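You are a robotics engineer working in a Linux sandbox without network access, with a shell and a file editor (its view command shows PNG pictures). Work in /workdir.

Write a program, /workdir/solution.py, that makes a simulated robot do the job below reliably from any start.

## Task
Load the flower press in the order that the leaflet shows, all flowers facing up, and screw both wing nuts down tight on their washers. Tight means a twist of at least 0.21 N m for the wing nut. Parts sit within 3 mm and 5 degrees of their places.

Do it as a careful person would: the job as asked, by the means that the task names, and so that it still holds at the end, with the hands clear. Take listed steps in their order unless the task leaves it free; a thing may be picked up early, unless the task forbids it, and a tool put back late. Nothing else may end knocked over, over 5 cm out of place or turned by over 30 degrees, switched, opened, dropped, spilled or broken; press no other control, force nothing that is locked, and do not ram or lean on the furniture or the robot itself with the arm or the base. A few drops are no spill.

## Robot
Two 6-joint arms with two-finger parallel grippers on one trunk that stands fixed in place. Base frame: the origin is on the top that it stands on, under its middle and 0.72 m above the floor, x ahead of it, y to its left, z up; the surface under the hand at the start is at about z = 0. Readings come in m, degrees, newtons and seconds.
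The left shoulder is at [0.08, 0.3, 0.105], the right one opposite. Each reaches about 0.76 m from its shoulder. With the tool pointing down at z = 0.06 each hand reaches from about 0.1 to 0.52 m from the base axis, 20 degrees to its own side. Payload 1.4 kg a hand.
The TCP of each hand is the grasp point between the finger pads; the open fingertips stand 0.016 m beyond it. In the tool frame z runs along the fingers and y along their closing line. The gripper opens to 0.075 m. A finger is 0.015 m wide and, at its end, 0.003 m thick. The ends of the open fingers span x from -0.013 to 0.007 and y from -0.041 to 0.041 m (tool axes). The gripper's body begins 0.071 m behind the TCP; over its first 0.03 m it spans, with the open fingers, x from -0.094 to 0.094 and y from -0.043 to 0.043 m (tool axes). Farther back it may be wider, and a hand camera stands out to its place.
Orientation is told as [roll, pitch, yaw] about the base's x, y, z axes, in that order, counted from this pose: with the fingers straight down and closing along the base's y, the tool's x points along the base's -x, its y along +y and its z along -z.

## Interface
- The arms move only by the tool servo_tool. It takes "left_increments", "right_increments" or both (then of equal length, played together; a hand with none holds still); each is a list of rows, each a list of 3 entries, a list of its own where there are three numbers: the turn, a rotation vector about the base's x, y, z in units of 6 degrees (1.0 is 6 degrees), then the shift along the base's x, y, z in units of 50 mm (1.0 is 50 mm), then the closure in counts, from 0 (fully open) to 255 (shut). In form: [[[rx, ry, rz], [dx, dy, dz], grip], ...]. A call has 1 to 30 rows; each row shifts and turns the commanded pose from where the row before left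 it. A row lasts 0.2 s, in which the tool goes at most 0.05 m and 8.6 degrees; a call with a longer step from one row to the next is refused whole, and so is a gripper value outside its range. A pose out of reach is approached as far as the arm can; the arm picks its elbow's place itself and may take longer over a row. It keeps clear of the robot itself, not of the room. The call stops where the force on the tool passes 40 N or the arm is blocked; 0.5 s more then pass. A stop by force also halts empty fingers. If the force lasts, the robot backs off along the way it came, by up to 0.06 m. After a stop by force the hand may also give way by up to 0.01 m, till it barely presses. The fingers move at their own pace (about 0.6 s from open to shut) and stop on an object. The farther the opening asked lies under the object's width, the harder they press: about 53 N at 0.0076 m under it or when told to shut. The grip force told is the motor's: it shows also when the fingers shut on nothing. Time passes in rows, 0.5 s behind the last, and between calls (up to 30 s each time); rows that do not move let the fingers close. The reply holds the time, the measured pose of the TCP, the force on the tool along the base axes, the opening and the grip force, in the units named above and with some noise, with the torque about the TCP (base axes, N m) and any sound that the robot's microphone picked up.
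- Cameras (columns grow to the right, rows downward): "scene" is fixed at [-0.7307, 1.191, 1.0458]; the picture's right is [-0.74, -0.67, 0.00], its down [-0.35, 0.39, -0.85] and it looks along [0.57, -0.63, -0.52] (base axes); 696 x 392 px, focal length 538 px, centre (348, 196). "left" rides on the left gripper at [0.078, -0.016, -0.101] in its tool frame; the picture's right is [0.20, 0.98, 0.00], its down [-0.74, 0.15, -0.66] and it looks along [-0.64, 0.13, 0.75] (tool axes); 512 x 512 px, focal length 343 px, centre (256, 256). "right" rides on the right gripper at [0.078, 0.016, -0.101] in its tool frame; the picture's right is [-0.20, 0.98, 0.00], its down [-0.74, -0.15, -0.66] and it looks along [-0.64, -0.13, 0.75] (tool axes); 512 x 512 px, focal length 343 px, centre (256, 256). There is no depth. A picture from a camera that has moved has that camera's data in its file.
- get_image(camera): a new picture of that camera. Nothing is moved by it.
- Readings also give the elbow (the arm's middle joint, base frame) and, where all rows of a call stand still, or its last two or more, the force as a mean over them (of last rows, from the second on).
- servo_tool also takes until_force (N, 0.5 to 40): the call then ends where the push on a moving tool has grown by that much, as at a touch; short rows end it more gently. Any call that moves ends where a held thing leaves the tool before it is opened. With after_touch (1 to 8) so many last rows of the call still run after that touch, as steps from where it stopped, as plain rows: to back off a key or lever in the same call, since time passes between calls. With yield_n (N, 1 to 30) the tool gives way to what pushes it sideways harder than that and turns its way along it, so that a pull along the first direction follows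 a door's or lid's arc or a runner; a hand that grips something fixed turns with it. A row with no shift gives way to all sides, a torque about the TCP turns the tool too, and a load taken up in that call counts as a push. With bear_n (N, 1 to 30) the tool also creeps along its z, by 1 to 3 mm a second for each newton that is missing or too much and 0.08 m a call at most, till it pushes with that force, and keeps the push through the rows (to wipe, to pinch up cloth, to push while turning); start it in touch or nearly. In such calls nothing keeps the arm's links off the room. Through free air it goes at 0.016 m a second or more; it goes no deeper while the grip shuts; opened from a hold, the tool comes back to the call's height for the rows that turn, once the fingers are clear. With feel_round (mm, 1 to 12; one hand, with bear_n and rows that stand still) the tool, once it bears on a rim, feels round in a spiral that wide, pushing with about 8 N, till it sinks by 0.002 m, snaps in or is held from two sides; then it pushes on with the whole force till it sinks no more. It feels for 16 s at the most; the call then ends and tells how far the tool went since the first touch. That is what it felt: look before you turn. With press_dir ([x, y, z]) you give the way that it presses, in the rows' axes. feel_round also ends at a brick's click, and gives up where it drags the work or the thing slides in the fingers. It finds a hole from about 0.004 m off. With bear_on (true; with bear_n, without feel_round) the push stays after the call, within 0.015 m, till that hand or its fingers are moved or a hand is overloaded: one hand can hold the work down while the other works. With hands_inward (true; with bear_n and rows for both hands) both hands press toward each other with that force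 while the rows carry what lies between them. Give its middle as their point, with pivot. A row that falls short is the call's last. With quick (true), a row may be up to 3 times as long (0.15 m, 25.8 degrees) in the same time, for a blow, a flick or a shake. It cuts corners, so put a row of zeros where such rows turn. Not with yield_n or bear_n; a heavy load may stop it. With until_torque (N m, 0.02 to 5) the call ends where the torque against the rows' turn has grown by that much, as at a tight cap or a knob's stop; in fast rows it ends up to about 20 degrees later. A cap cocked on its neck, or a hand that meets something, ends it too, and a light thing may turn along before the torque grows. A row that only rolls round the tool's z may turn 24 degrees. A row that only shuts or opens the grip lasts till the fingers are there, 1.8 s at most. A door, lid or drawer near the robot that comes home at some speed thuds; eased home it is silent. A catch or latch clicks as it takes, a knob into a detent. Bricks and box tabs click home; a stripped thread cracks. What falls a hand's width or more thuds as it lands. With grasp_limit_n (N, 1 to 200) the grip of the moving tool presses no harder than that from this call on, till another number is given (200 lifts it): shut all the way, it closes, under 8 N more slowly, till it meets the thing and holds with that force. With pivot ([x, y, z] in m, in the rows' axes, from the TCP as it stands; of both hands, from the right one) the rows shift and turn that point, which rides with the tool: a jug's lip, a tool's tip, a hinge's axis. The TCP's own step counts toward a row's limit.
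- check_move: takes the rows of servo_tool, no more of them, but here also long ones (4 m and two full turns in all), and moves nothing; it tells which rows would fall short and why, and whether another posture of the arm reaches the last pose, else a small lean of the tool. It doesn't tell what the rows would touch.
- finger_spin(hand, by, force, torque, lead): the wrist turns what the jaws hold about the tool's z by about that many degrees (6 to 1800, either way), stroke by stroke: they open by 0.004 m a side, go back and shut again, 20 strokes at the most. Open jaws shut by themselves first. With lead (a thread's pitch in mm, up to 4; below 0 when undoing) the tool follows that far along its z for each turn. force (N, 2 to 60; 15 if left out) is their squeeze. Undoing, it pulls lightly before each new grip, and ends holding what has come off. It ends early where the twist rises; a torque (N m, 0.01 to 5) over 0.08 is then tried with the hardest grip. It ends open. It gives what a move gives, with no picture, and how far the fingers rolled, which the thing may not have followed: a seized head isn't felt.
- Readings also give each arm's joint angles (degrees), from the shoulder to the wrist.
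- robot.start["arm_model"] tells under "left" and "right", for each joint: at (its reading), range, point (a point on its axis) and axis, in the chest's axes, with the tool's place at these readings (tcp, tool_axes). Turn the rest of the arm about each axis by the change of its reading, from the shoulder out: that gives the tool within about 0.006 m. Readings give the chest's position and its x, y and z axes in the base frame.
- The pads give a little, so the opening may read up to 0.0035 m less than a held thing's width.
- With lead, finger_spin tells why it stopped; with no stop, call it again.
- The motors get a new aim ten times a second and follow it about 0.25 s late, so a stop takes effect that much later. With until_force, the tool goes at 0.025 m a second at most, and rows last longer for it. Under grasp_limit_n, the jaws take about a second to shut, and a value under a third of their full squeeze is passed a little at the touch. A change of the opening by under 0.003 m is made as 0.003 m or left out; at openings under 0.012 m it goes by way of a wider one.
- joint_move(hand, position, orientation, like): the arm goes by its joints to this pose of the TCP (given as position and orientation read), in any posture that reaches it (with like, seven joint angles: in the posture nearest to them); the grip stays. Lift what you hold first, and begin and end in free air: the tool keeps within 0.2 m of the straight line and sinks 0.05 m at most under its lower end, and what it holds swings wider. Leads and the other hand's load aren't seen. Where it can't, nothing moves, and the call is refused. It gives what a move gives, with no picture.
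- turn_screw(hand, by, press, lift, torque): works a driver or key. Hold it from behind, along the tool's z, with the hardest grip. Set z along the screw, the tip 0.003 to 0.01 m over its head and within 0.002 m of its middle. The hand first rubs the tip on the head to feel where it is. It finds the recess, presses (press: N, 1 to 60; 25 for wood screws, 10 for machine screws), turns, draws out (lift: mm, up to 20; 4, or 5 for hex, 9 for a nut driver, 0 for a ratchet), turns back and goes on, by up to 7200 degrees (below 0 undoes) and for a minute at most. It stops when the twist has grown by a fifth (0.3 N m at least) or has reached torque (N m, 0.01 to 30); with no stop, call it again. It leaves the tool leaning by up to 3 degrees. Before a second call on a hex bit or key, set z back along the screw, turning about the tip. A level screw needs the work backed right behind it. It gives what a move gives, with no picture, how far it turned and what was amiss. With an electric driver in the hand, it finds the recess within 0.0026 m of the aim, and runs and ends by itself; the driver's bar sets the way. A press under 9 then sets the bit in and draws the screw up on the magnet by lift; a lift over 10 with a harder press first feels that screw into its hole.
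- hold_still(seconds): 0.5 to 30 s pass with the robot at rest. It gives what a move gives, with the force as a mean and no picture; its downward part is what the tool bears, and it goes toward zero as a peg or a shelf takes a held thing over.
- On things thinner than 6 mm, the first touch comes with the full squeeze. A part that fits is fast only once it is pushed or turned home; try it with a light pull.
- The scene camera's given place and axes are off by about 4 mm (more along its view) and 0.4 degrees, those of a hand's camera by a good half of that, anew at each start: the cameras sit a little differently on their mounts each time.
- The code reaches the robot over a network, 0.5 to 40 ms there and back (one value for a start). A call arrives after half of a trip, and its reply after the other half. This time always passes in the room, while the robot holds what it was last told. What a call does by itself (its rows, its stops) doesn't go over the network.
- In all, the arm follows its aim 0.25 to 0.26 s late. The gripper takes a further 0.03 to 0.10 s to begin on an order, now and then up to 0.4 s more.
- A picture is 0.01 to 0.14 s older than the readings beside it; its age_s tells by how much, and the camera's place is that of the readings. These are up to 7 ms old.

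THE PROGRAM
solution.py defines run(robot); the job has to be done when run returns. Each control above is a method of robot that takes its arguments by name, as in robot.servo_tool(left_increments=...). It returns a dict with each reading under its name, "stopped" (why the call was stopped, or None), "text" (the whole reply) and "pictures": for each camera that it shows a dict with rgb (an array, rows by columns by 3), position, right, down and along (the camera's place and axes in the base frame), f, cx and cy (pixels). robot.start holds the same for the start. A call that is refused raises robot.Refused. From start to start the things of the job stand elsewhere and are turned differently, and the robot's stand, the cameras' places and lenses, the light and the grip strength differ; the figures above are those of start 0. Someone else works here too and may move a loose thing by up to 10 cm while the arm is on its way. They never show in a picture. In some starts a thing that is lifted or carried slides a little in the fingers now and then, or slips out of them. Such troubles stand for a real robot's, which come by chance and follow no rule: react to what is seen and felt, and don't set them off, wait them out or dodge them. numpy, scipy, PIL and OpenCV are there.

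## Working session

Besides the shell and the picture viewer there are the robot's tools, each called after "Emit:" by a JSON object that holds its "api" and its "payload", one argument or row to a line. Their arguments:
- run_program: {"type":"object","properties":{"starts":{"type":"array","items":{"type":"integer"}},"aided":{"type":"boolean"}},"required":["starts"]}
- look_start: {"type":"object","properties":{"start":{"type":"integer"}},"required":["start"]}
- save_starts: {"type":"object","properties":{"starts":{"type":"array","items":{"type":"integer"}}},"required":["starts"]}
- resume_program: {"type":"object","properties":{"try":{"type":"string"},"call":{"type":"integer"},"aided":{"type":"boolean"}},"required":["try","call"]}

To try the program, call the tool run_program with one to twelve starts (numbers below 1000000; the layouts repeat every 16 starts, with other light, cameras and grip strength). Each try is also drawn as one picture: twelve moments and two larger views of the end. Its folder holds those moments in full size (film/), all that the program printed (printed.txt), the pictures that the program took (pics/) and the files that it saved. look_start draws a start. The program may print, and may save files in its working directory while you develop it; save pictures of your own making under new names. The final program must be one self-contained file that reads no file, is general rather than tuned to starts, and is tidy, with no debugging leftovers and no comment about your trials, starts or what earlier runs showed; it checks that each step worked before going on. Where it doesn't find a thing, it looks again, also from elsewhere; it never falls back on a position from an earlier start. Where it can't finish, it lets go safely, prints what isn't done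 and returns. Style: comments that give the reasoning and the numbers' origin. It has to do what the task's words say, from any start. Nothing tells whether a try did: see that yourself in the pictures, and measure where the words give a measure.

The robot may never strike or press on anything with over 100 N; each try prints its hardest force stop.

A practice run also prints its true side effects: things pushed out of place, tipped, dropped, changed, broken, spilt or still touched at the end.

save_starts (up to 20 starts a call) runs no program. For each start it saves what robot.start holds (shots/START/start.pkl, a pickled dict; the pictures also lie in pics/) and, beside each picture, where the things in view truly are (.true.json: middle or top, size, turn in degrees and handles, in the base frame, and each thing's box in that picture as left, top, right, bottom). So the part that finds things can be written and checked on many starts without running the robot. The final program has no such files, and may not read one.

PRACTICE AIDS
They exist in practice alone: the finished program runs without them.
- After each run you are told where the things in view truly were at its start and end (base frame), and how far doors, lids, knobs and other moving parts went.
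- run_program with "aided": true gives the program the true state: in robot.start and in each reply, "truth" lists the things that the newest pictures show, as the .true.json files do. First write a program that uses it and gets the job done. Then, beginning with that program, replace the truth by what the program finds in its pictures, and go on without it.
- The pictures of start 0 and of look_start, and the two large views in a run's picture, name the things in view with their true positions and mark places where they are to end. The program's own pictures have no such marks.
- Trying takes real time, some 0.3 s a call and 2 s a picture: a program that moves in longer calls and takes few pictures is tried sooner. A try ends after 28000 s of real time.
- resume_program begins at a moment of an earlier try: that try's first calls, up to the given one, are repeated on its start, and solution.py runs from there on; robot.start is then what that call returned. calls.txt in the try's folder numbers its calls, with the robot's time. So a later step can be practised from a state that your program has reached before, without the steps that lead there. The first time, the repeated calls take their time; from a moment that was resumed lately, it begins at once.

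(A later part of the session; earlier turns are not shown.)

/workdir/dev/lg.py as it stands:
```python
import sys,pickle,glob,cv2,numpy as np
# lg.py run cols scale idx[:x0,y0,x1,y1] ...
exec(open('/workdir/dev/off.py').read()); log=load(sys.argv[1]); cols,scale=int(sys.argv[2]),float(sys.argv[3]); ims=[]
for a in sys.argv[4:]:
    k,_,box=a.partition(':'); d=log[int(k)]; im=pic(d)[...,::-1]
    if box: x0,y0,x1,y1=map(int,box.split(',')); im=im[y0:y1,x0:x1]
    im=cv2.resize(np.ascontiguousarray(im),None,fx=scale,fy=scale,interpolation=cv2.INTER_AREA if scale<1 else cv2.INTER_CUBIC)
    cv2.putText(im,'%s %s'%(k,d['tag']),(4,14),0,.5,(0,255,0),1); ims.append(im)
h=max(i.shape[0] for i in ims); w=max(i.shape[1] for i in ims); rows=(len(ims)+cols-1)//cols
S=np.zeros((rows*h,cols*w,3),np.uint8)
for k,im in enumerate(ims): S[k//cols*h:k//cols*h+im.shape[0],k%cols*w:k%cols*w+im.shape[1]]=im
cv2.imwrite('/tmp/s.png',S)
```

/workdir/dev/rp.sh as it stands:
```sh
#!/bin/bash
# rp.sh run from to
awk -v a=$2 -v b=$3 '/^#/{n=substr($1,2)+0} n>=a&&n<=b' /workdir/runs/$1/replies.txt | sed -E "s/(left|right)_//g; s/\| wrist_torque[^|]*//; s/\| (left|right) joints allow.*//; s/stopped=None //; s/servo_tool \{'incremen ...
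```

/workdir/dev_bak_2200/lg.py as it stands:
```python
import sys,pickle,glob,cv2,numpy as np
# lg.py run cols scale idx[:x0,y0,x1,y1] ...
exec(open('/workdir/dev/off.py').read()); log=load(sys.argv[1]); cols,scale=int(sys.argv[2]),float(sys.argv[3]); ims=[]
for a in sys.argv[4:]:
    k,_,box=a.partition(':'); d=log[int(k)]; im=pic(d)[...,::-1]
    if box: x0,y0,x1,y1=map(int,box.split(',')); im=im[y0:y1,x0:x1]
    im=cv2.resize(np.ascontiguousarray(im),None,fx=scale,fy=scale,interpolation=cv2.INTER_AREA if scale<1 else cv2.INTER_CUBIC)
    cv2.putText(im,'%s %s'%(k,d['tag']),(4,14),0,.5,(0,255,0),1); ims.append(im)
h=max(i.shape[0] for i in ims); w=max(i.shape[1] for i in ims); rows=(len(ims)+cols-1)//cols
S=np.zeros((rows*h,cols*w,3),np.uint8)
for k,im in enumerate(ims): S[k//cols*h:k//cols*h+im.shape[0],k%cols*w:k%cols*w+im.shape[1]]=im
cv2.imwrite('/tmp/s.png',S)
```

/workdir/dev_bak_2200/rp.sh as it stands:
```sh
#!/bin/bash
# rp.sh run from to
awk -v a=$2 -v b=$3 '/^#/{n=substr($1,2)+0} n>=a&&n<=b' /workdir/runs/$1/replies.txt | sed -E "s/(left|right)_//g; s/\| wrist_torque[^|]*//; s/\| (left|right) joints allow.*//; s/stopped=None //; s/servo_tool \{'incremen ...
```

```bash
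cd /workdir; dev/rp.sh 036_start140 339 345 330; cd dev; python3 lg.py 036_start151 4 1.5 170:130,60,386,316 172:130,60,386,316 174:130,60,386,316 175:130,60,386,316 173:100,0,420,256;  sed -n '/def nearest_edges/,/^class Fit/p' p3_shape.py | head -5; grep "on bolt" ../runs/036_start151/debug.txt | awk '{printf "%s/%s ",$7,$NF}'
```

```text
#339 ([0.0, 0.0, 0.0, 0.0, 0.0, 0.0], 1, 255), 'grasp_limit_n': 12} t: 373.2 | p: [0.1233, 0.223, 0.0265] | o: [13.5, 26.2, -9.0] | force: [0.0, 1.6, -0.2] | mean force: [-0.04, -0.08, 0.56] | w: 0.0138 | ff: 11.1 | j: [38.5, 5.8, 0.0, 134.6, 68.7, 89.5, 26.2] 
#340 ([0.44, 0.41, 0.26, -1.04, 2.09, 23.25], 3, 255)} t: 374.3 | p: [0.1251, 0.2233, 0.0448] | o: [13.1, 25.6, -8.7] | force: [-0.4, -0.6, -3.0] | w: 0.0138 | ff: 10.8 | j: [37.9, 2.8, 0.0, 132.4, 73.3, 89.6, 26.1] 
#341 ([-15.35, -10.87, -1.79, 57.68, -0.94, 57.15], 6, 255)} t: 376.1 | p: [0.1817, 0.2235, 0.1018] | o: [0.3, 12.4, -14.3] | force: [-0.8, -0.5, -2.8] | w: 0.0138 | ff: 11.1 | j: [26.0, -7.2, 0.0, 120.0, 79.4, 87.8, 11.5] 
#342 ([2.58, -0.41, 91.76, 96.94, 170.21, -4.31], 13, 255)} stopped='stopped in row 7 (left hand): the held thing left the tool; the commanded pose is now the measured one' t: 378.3 | p: [0.2241, 0.3031, 0.1028] | o: [1.1, 11.8, 27.0] | force: [-0.2, -0.4, 0.8] | w: 0.0 | ff: 41.0 | j: [-8.5, -3.7, 0.0, 116.5, 78.8, 87.4, 18.1] 
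#343 ([0.0, 0.0, 0.0, 0.0, 0.0, 0.0], 4, 255)} t: 379.7 | p: [0.2241, 0.3032, 0.1028] | o: [1.1, 11.8, 27.0] | force: [-1.2, -0.6, 0.8] | mean force: [-0.37, -0.16, -0.3] | w: 0.0 | ff: 41.3 | j: [-8.5, -3.7, 0.0, 116.5, 78.8, 87.4, 18.1] 
#344 ([0.0, 0.0, 0.0, 0.0, 0.0, 0.0], 1, 214)} t: 380.4 | p: [0.2241, 0.3031, 0.1028] | o: [1.1, 11.8, 27.0] | force: [-0.3, 0.4, 0.2] | mean force: [-0.11, -0.41, 0.56] | w: 0.012 | ff: 0.0 | j: [-8.5, -3.7, 0.0, 116.5, 78.8, 87.4, 18.1] 
#345 ([10.55, -6.42, 61.88, 53.43, -137.41, -16.51], 12, 0)} t: 383.4 | p: [0.276, 0.1664, 0.0859] | o: [2.1, -0.9, 87.9] | force: [-3.8, 3.1, -2.5] | w: 0.0749 | ff: 0.1 | j: [22.5, -5.2, 0.0, 118.4, 69.1, 90.1, 110.4] 
def nearest_edges(view, pixels, normals, reach, plain):
    """Along each normal, the offset to the likeliest edge within reach pixels, and its weight."""
    steps = np.arange(-reach - 3, reach + 1.6, 0.5)
    line = pixels[:, None] + steps[:, None] * normals[:, None]
    beside = normals[:, None, ::-1] * [0.8, -0.8]
0.18/0.0 0.52/0.65 0.5/0.4 0.51/0.44 0.48/0.42 0.49/0.41 0.48/0.42 0.5/0.44 0.51/0.46 0.54/0.45 0.47/0.47 0.52/0.47 0.49/0.44 0.17/0.0 0.43/0.55 0.29/0.58 0.28/0.61 0.28/0.55 0.25/0.51 0.29/0.57 0.41/0.62 0.31/0.63 0.33/0.63 0.28/0.54 0.3/0.55 0.3/0.52 0.21/0.47 0.28/0.64 0.22/0.31 0.22/0.31 0.23/0.3 0.24/0.32 0.24/0.34 0.25/0.34 
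```

View /tmp/s.png

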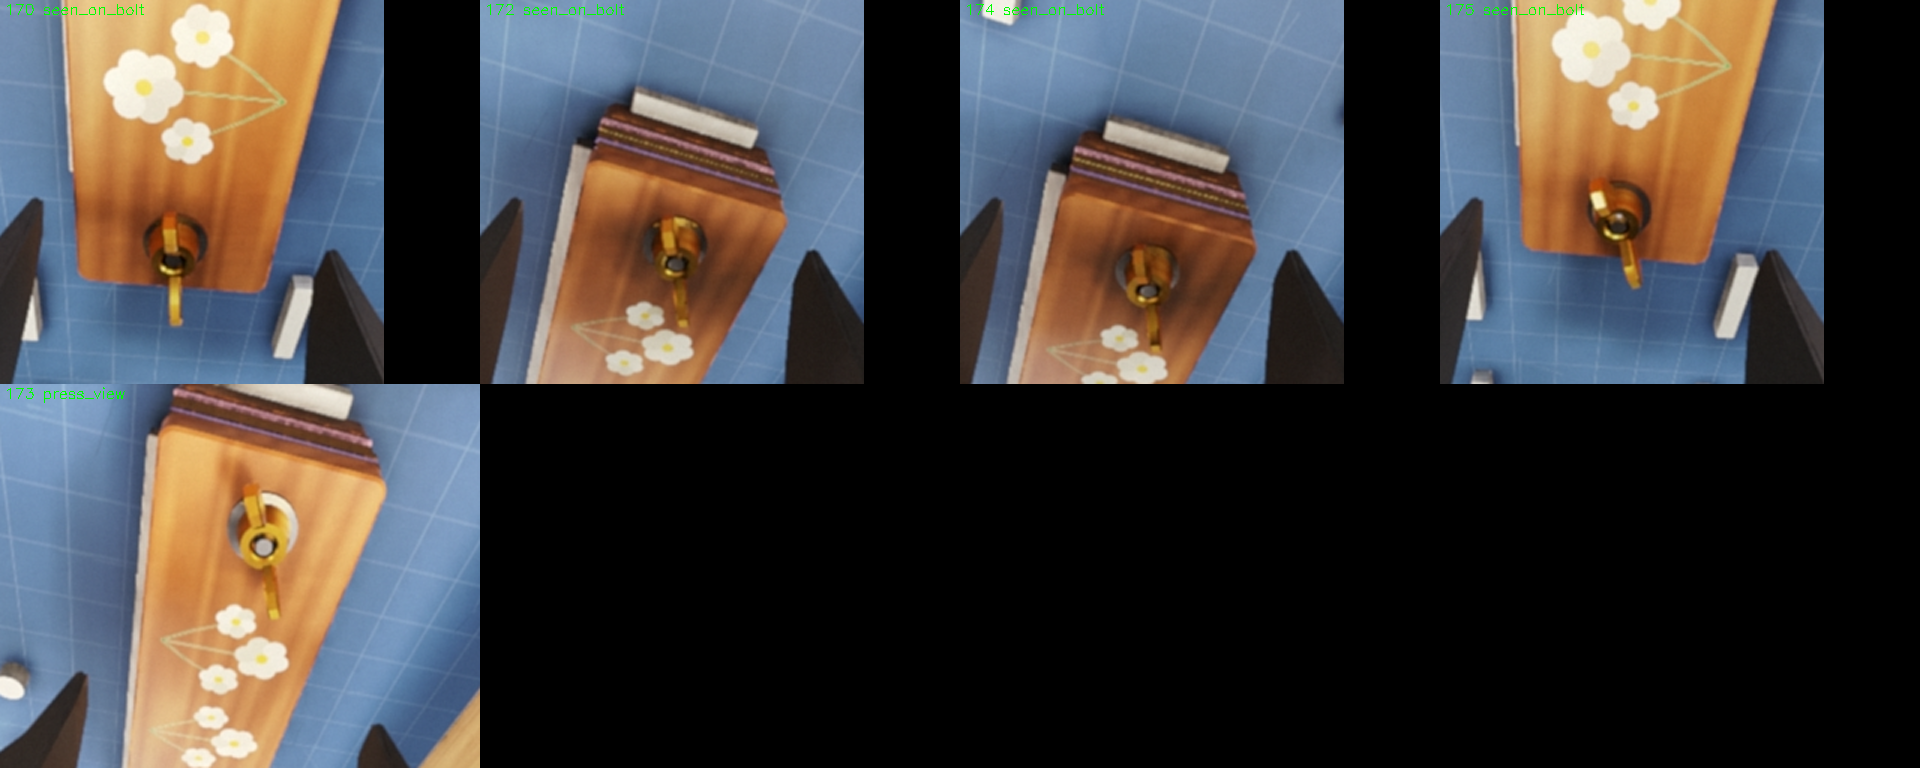

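```bash
cd /workdir; f(){ grep "wing nut\|study\|studied\|move to\|upright\|RECOVER\|checkpoint w\|closed 0.0[0-3]" runs/036_start$1/debug.txt | grep -v "closed 0.016\|hover\|down" | sed -E 's/ +/ /g' | cut -c1-150; }; echo 150; f 150 | tail -n +4 | head -32; echo 137; f 137 | head -48
```

```text
150
[19 #65] note wing nut [114.68 32.53 20.28 -69.58 75.3 15.28] 0.58 45 1 False
[21 #72] study 2 [(119, 0.53), (119, 0.53), (119, 0.53)] [-68.95 75.17 14.7 ] 35
[21 #72] studied 119 1 0.6243225450613659
[21 #73] grip left wing nut False 0 0 -145 [-67.16 71.06 23.94] 35
[39 #148] move to [ 0. 0. 0. 0. -230. 18.]
[68 #276] move to [ 0. 0. 0. 0. -148. 26.]
[92 #372] checkpoint washers 372
[95 #383] study 2 [(118, 0.48), (123, 0.48), (121, 0.48)] [-177.89 -55.55 9.54] -5
[96 #388] study 3 [(118, 0.48), (117, 0.48), (117, 0.48), (119, 0.48)] [-177.88 -55.34 9.02] -5
[96 #388] studied 118 -1 0.28667670293874675
[96 #398] grip right wing nut False -20 0 -5 [-173.73 -60.14 16.97] 34
[96 #399] move to [ 103.79 -65.76 -40.37 0. -140. 16.31]
[98 #407] closed 0.0138 9.5 [ 2.6 -0.5 3. ]
[98 #409] RECOVER the wing nut has slipped out of the right hand
[100 #418] note wing nut [ 98.78 0.32 -8.52 -176.8 -52.23 5.76] 0.46 122 0 False
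[100 #418] note wing nut [ 99.29 5.01 -9.9 -177.14 -52.57 6.52] 0.47 133 1 False
[102 #426] study 2 [(119, 0.54), (119, 0.54), (118, 0.53)] [-68.99 75.19 15.1 ] 35
[102 #426] studied 119 1 0.3021318926908524
[102 #427] grip left wing nut False 0 0 -145 [-67.19 71.1 24. ] 35
[102 #428] move to [ 41.58 -134.6 -79.29 -85. -140. 16.4 ]
[104 #437] closed 0.0122 13.3 [-1.6 5.7 0.2]
[106 #451] study 2 [(117, 0.53), (117, 0.53), (117, 0.53)] [ -88. -138.38 15.3 ] -157
[106 #451] studied 117 1 -0.4526684149636709
[106 #452] grip right wing nut True -30 0 -247 [ -94.3 -123.65 22.01] 15
[106 #453] upright at 25 89 [ -0.1 -37.3]
[108 #462] closed 0.0314 58.3 [-1.4 1.7 2.8]
[111 #479] study 2 [(1, 0.41)] [ 0.3 -38.03 48.8 ] 179
[112 #482] study 3 [(2, 0.38)] [ 0.4 -38.25 49.46] -1
[112 #482] studied 0 0 0.5381983122731346
[112 #483] grip right wing nut True 0 0 89 [ 0.42 -37.35 71. ] 15
[114 #489] closed 0.0314 57.8 [-0.8 -0.3 0.4]
[129 #638] DONE screwing a wing nut on 853.4
137
[18 #59] note wing nut [ 69.44 -114.66 -69.72 -146.34 116.14 9.32] 0.69 164 0 False
[19 #63] note wing nut [ 70.86 -111.05 -68.81 -146.06 116.59 8.85] 0.69 124 1 False
[19 #63] note wing nut [ 95.19 94.73 46.34 -136.3 -36.43 16.45] 0.38 32 0 False
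[37 #150] move to [ 0. 0. 0. 0. 148. 18.]
[41 #171] move to [ 0. 0. 0. 0. -148. 18.]
[70 #298] move to [ 0. 0. 0. 0. -148. 26.]
[94 #390] checkpoint washers 390
[97 #402] study 2 [(119, 0.66), (118, 0.66), (118, 0.66)] [-145.8 116.69 8.97] -118
[97 #402] studied 119 -1 0.39045079789305076
[97 #403] grip left wing nut False 0 0 -118 [-150.09 117.95 17.96] 33
[97 #404] move to [ 91.83 -87.46 -52.65 -85. 35. 16.36]
[99 #415] closed 0.013 13.1 [0.9 1.4 2.9]
[101 #429] study 2 [(117, 0.71), (117, 0.71), (117, 0.7)] [-86.43 35.16 14.77] -87
[101 #429] studied 117 0 -0.07866352022845545
[101 #430] grip left wing nut True -30 0 -177 [-102.45 34.22 22.01] 29
[101 #431] upright at 25 -45 [ 0.28 -37.14]
[103 #438] closed 0.0315 52.9 [-1.4 -2.8 -0.3]
[106 #456] study 2 [(1, 0.48)] [ -0.32 -35.09 48.86] 42
[107 #459] study 3 [(0, 0.46), (0, 0.47)] [ -0.77 -35.28 49.65] 42
[107 #459] studied 0 0 0.35020680447395147
[107 #461] grip right wing nut True 0 0 -48 [ -0.17 -35.95 71. ] 20
[109 #468] closed 0.0315 52.9 [4.9 4.1 2.2]
[124 #616] DONE screwing a wing nut on 832.7
[130 #644] note wing nut [ 91.14 103.45 49.35 -135.71 -12.68 18.24] 0.39 40 0 False
[130 #644] note wing nut [ 90.28 91.14 51.35 -136.56 143.87 15.46] 0.41 53 0 False
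[132 #654] study 2 [] [-135.71 -12.68 18.24] 97
[133 #659] study 3 [] [-135.71 -12.68 18.24] 97
[133 #659] RECOVER the wing nut does not show where it was believed to be
[136 #671] study 2 [] [-136.56 143.87 15.46] 90
[137 #675] study 3 [] [-136.56 143.87 15.46] 90
[137 #675] RECOVER the wing nut does not show where it was believed to be
[141 #690] note wing nut [ 113.77 81.61 34.04 -130.16 180.23 18.91] 0.47 54 0 False
[143 #697] study 2 [] [-130.16 180.23 18.91] 71
[144 #700] study 3 [] [-130.16 180.23 18.91] 71
[144 #700] RECOVER the wing nut does not show where it was believed to be
[147 #710] note wing nut [ 92.12 48.41 40.3 -49.18 89.26 53.91] 0.38 142 0 False
[149 #717] study 2 [] [-49.18 89.26 53.91] 56
[150 #720] study 3 [] [-49.18 89.26 53.91] 56
[150 #720] RECOVER the wing nut does not show where it was believed to be
[153 #729] note wing nut [ 92.52 29.78 15.4 -45.91 93.31 55.74] 0.42 151 0 False
[155 #737] note wing nut [ -4.05 0.9 12.56 56.29 -87.99 6.08] 0.43 27 0 False
[155 #737] note wing nut [ 2.73 -1.6 22.63 56.37 -89.42 6.61] 0.46 30 1 False
[157 #744] study 2 [] [ 56.37 -89.42 6.61] 23
[157 #744] RECOVER the wing nut does not show where it was believed to be
[159 #750] note wing nut [ -0.48 5.73 16.22 -9.08 -83.85 67.21] 0.42 154 0 True
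[159 #750] note wing nut [ -3.33 -0.3 21.51 -8.1 -85.39 66.2 ] 0.48 200 0 True
[162 #760] note wing nut [ 105.57 -61.68 -34.96 -153.31 -112.68 8.81] 0.6 147 0 False
[162 #760] note wing nut [ 105.89 -61.24 -34.92 -153.51 -112.08 8.04] 0.6 145 1 False
```

```bash
cd /workdir/dev; ls -la; wc -l p*.py; cat build.py; cat ed.py
```

```text
total 948
drwxr-xr-x  2 agent agent   4096 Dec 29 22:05 .
drwxr-xr-x 11 agent agent   4096 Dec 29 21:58 ..
-rw-r--r--  1 agent agent    256 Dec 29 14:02 build.py
-rw-r--r--  1 agent agent 483630 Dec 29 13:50 cal.pkl
-rw-r--r--  1 agent agent   4296 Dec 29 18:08 dbg.py
-rw-r--r--  1 agent agent   1655 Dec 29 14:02 e1.py
-rw-r--r--  1 agent agent   2688 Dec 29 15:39 e10.py
-rw-r--r--  1 agent agent   2196 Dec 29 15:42 e11.py
-rw-r--r--  1 agent agent   1691 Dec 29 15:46 e12.py
-rw-r--r--  1 agent agent   2009 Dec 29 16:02 e13.py
-rw-r--r--  1 agent agent   1280 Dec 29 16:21 e14.py
-rw-r--r--  1 agent agent   1430 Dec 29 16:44 e15.py
-rw-r--r--  1 agent agent    550 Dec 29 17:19 e16.py
-rw-r--r--  1 agent agent    174 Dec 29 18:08 e17.py
-rw-r--r--  1 agent agent   1312 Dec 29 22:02 e18.py
-rw-r--r--  1 agent agent    678 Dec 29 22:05 e19.py
-rw-r--r--  1 agent agent   1081 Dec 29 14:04 e2.py
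-rw-r--r--  1 agent agent   1414 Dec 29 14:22 e3.py
-rw-r--r--  1 agent agent   1310 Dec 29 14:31 e4.py
-rw-r--r--  1 agent agent    694 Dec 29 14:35 e5.py
-rw-r--r--  1 agent agent   3950 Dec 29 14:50 e6.py
-rw-r--r--  1 agent agent   1352 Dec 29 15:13 e7.py
-rw-r--r--  1 agent agent   2198 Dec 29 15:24 e8.py
-rw-r--r--  1 agent agent   3239 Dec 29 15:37 e9.py
-rw-r--r--  1 agent agent    347 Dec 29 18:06 ed.py
-rw-r--r--  1 agent agent     50 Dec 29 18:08 full.py
-rw-r--r--  1 agent agent    825 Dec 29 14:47 lg.py
-rw-r--r--  1 agent agent   1222 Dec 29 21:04 mkbolt.py
-rw-r--r--  1 agent agent    742 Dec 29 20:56 mknuts.py
-rw-r--r--  1 agent agent   1503 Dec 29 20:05 mkset.py
-rw-r--r--  1 agent agent   3470 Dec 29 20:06 off.py
-rw-r--r--  1 agent agent   2904 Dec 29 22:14 p1_geom.py
-rw-r--r--  1 agent agent  13091 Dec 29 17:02 p2_view.py
-rw-r--r--  1 agent agent  12582 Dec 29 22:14 p3_shape.py
-rw-r--r--  1 agent agent   3622 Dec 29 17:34 p3r_read.py
-rw-r--r--  1 agent agent  24448 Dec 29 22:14 p4_arm.py
-rw-r--r--  1 agent agent   9919 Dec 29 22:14 p5_parts.py
-rw-r--r--  1 agent agent  12667 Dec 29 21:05 p5s_find.py
-rw-r--r--  1 agent agent  23442 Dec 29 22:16 p6_job.py
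-rw-r--r--  1 agent agent  25330 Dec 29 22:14 p7_press.py
-rwxr-xr-x  1 agent agent    416 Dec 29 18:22 rp.sh
-rw-r--r--  1 agent agent    614 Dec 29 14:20 sheet.py
-rw-r--r--  1 agent agent   1145 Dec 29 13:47 t1.py
-rw-r--r--  1 agent agent    767 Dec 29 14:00 t10.py
-rw-r--r--  1 agent agent   1044 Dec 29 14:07 t11.py
-rw-r--r--  1 agent agent    792 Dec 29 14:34 t12.py
-rw-r--r--  1 agent agent    650 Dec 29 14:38 t13.py
-rw-r--r--  1 agent agent    681 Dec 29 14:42 t14.py
-rw-r--r--  1 agent agent   3129 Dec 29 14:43 t15.py
-rw-r--r--  1 agent agent   1766 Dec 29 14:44 t16.py
-rw-r--r--  1 agent agent   1165 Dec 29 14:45 t17.py
-rw-r--r--  1 agent agent   1412 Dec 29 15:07 t18.py
-rw-r--r--  1 agent agent    241 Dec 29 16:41 t19.py
-rw-r--r--  1 agent agent    819 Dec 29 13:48 t2.py
-rw-r--r--  1 agent agent    597 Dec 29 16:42 t20.py
-rw-r--r--  1 agent agent    302 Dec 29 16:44 t21.py
-rw-r--r--  1 agent agent    976 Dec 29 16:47 t22.py
-rw-r--r--  1 agent agent    477 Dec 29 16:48 t23.py
-rw-r--r--  1 agent agent   1634 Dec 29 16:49 t24.py
-rw-r--r--  1 agent agent    958 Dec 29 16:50 t25.py
-rw-r--r--  1 agent agent    547 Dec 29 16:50 t26.py
-rw-r--r--  1 agent agent    861 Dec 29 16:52 t27.py
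-rw-r--r--  1 agent agent    794 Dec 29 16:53 t28.py
-rw-r--r--  1 agent agent    767 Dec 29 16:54 t29.py
-rw-r--r--  1 agent agent   2400 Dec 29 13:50 t3.py
-rw-r--r--  1 agent agent    972 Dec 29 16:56 t30.py
-rw-r--r--  1 agent agent   1214 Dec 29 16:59 t31.py
-rw-r--r--  1 agent agent   1370 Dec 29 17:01 t32.py
-rw-r--r--  1 agent agent   2598 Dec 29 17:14 t33.py
-rw-r--r--  1 agent agent    947 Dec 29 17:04 t34.py
-rw-r--r--  1 agent agent   1414 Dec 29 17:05 t35.py
-rw-r--r--  1 agent agent   1069 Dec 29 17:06 t36.py
-rw-r--r--  1 agent agent    923 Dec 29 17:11 t37.py
-rw-r--r--  1 agent agent    460 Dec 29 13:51 t4.py
-rw-r--r--  1 agent agent    338 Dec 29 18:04 t40.py
-rw-r--r--  1 agent agent    456 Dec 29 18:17 t41.py
-rw-r--r--  1 agent agent    311 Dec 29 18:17 t42.py
-rw-r--r--  1 agent agent    739 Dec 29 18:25 t43.py
-rw-r--r--  1 agent agent    697 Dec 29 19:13 t44.py
-rw-r--r--  1 agent agent   2599 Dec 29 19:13 t45.py
-rw-r--r--  1 agent agent   2722 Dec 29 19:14 t46.py
-rw-r--r--  1 agent agent    557 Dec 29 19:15 t47.py
-rw-r--r--  1 agent agent    785 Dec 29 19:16 t48.py
-rw-r--r--  1 agent agent    437 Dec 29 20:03 t49.py
-rw-r--r--  1 agent agent   1835 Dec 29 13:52 t5.py
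-rw-r--r--  1 agent agent   1841 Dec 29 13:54 t6.py
-rw-r--r--  1 agent agent    684 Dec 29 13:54 t7.py
-rw-r--r--  1 agent agent    723 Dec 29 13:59 t8.py
-rw-r--r--  1 agent agent    710 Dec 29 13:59 t9.py
-rw-r--r--  1 agent agent   1617 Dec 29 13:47 v0.py
-rw-r--r--  1 agent agent   4041 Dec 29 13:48 v1.py
   103 p1_geom.py
   227 p2_view.py
   225 p3_shape.py
    59 p3r_read.py
   448 p4_arm.py
   184 p5_parts.py
   217 p5s_find.py
   415 p6_job.py
   496 p7_press.py
  2374 total
import sys,glob
parts=sorted(glob.glob('/workdir/dev/p[0-9]*_*.py'))
src=''.join(open(p).read() for p in parts)
for e in sys.argv[1:]: src+='\n\n'+open('/workdir/dev/'+e).read()
open('/workdir/solution.py','w').write(src)
compile(src,'solution.py','exec')
def sub(f,a,b):
    s=open(f).read(); assert s.count(a)==1,(f,a[:60],s.count(a)); open(f,'w').write(s.replace(a,b))
def span(f,a,z,b):
    """replace from the start of a up to the start of z"""
    s=open(f).read(); assert s.count(a)==1,(f,a[:60],s.count(a)); i=s.index(a); j=s.index(z,i+len(a)) if z else len(s); open(f,'w').write(s[:i]+b+s[j:])
```

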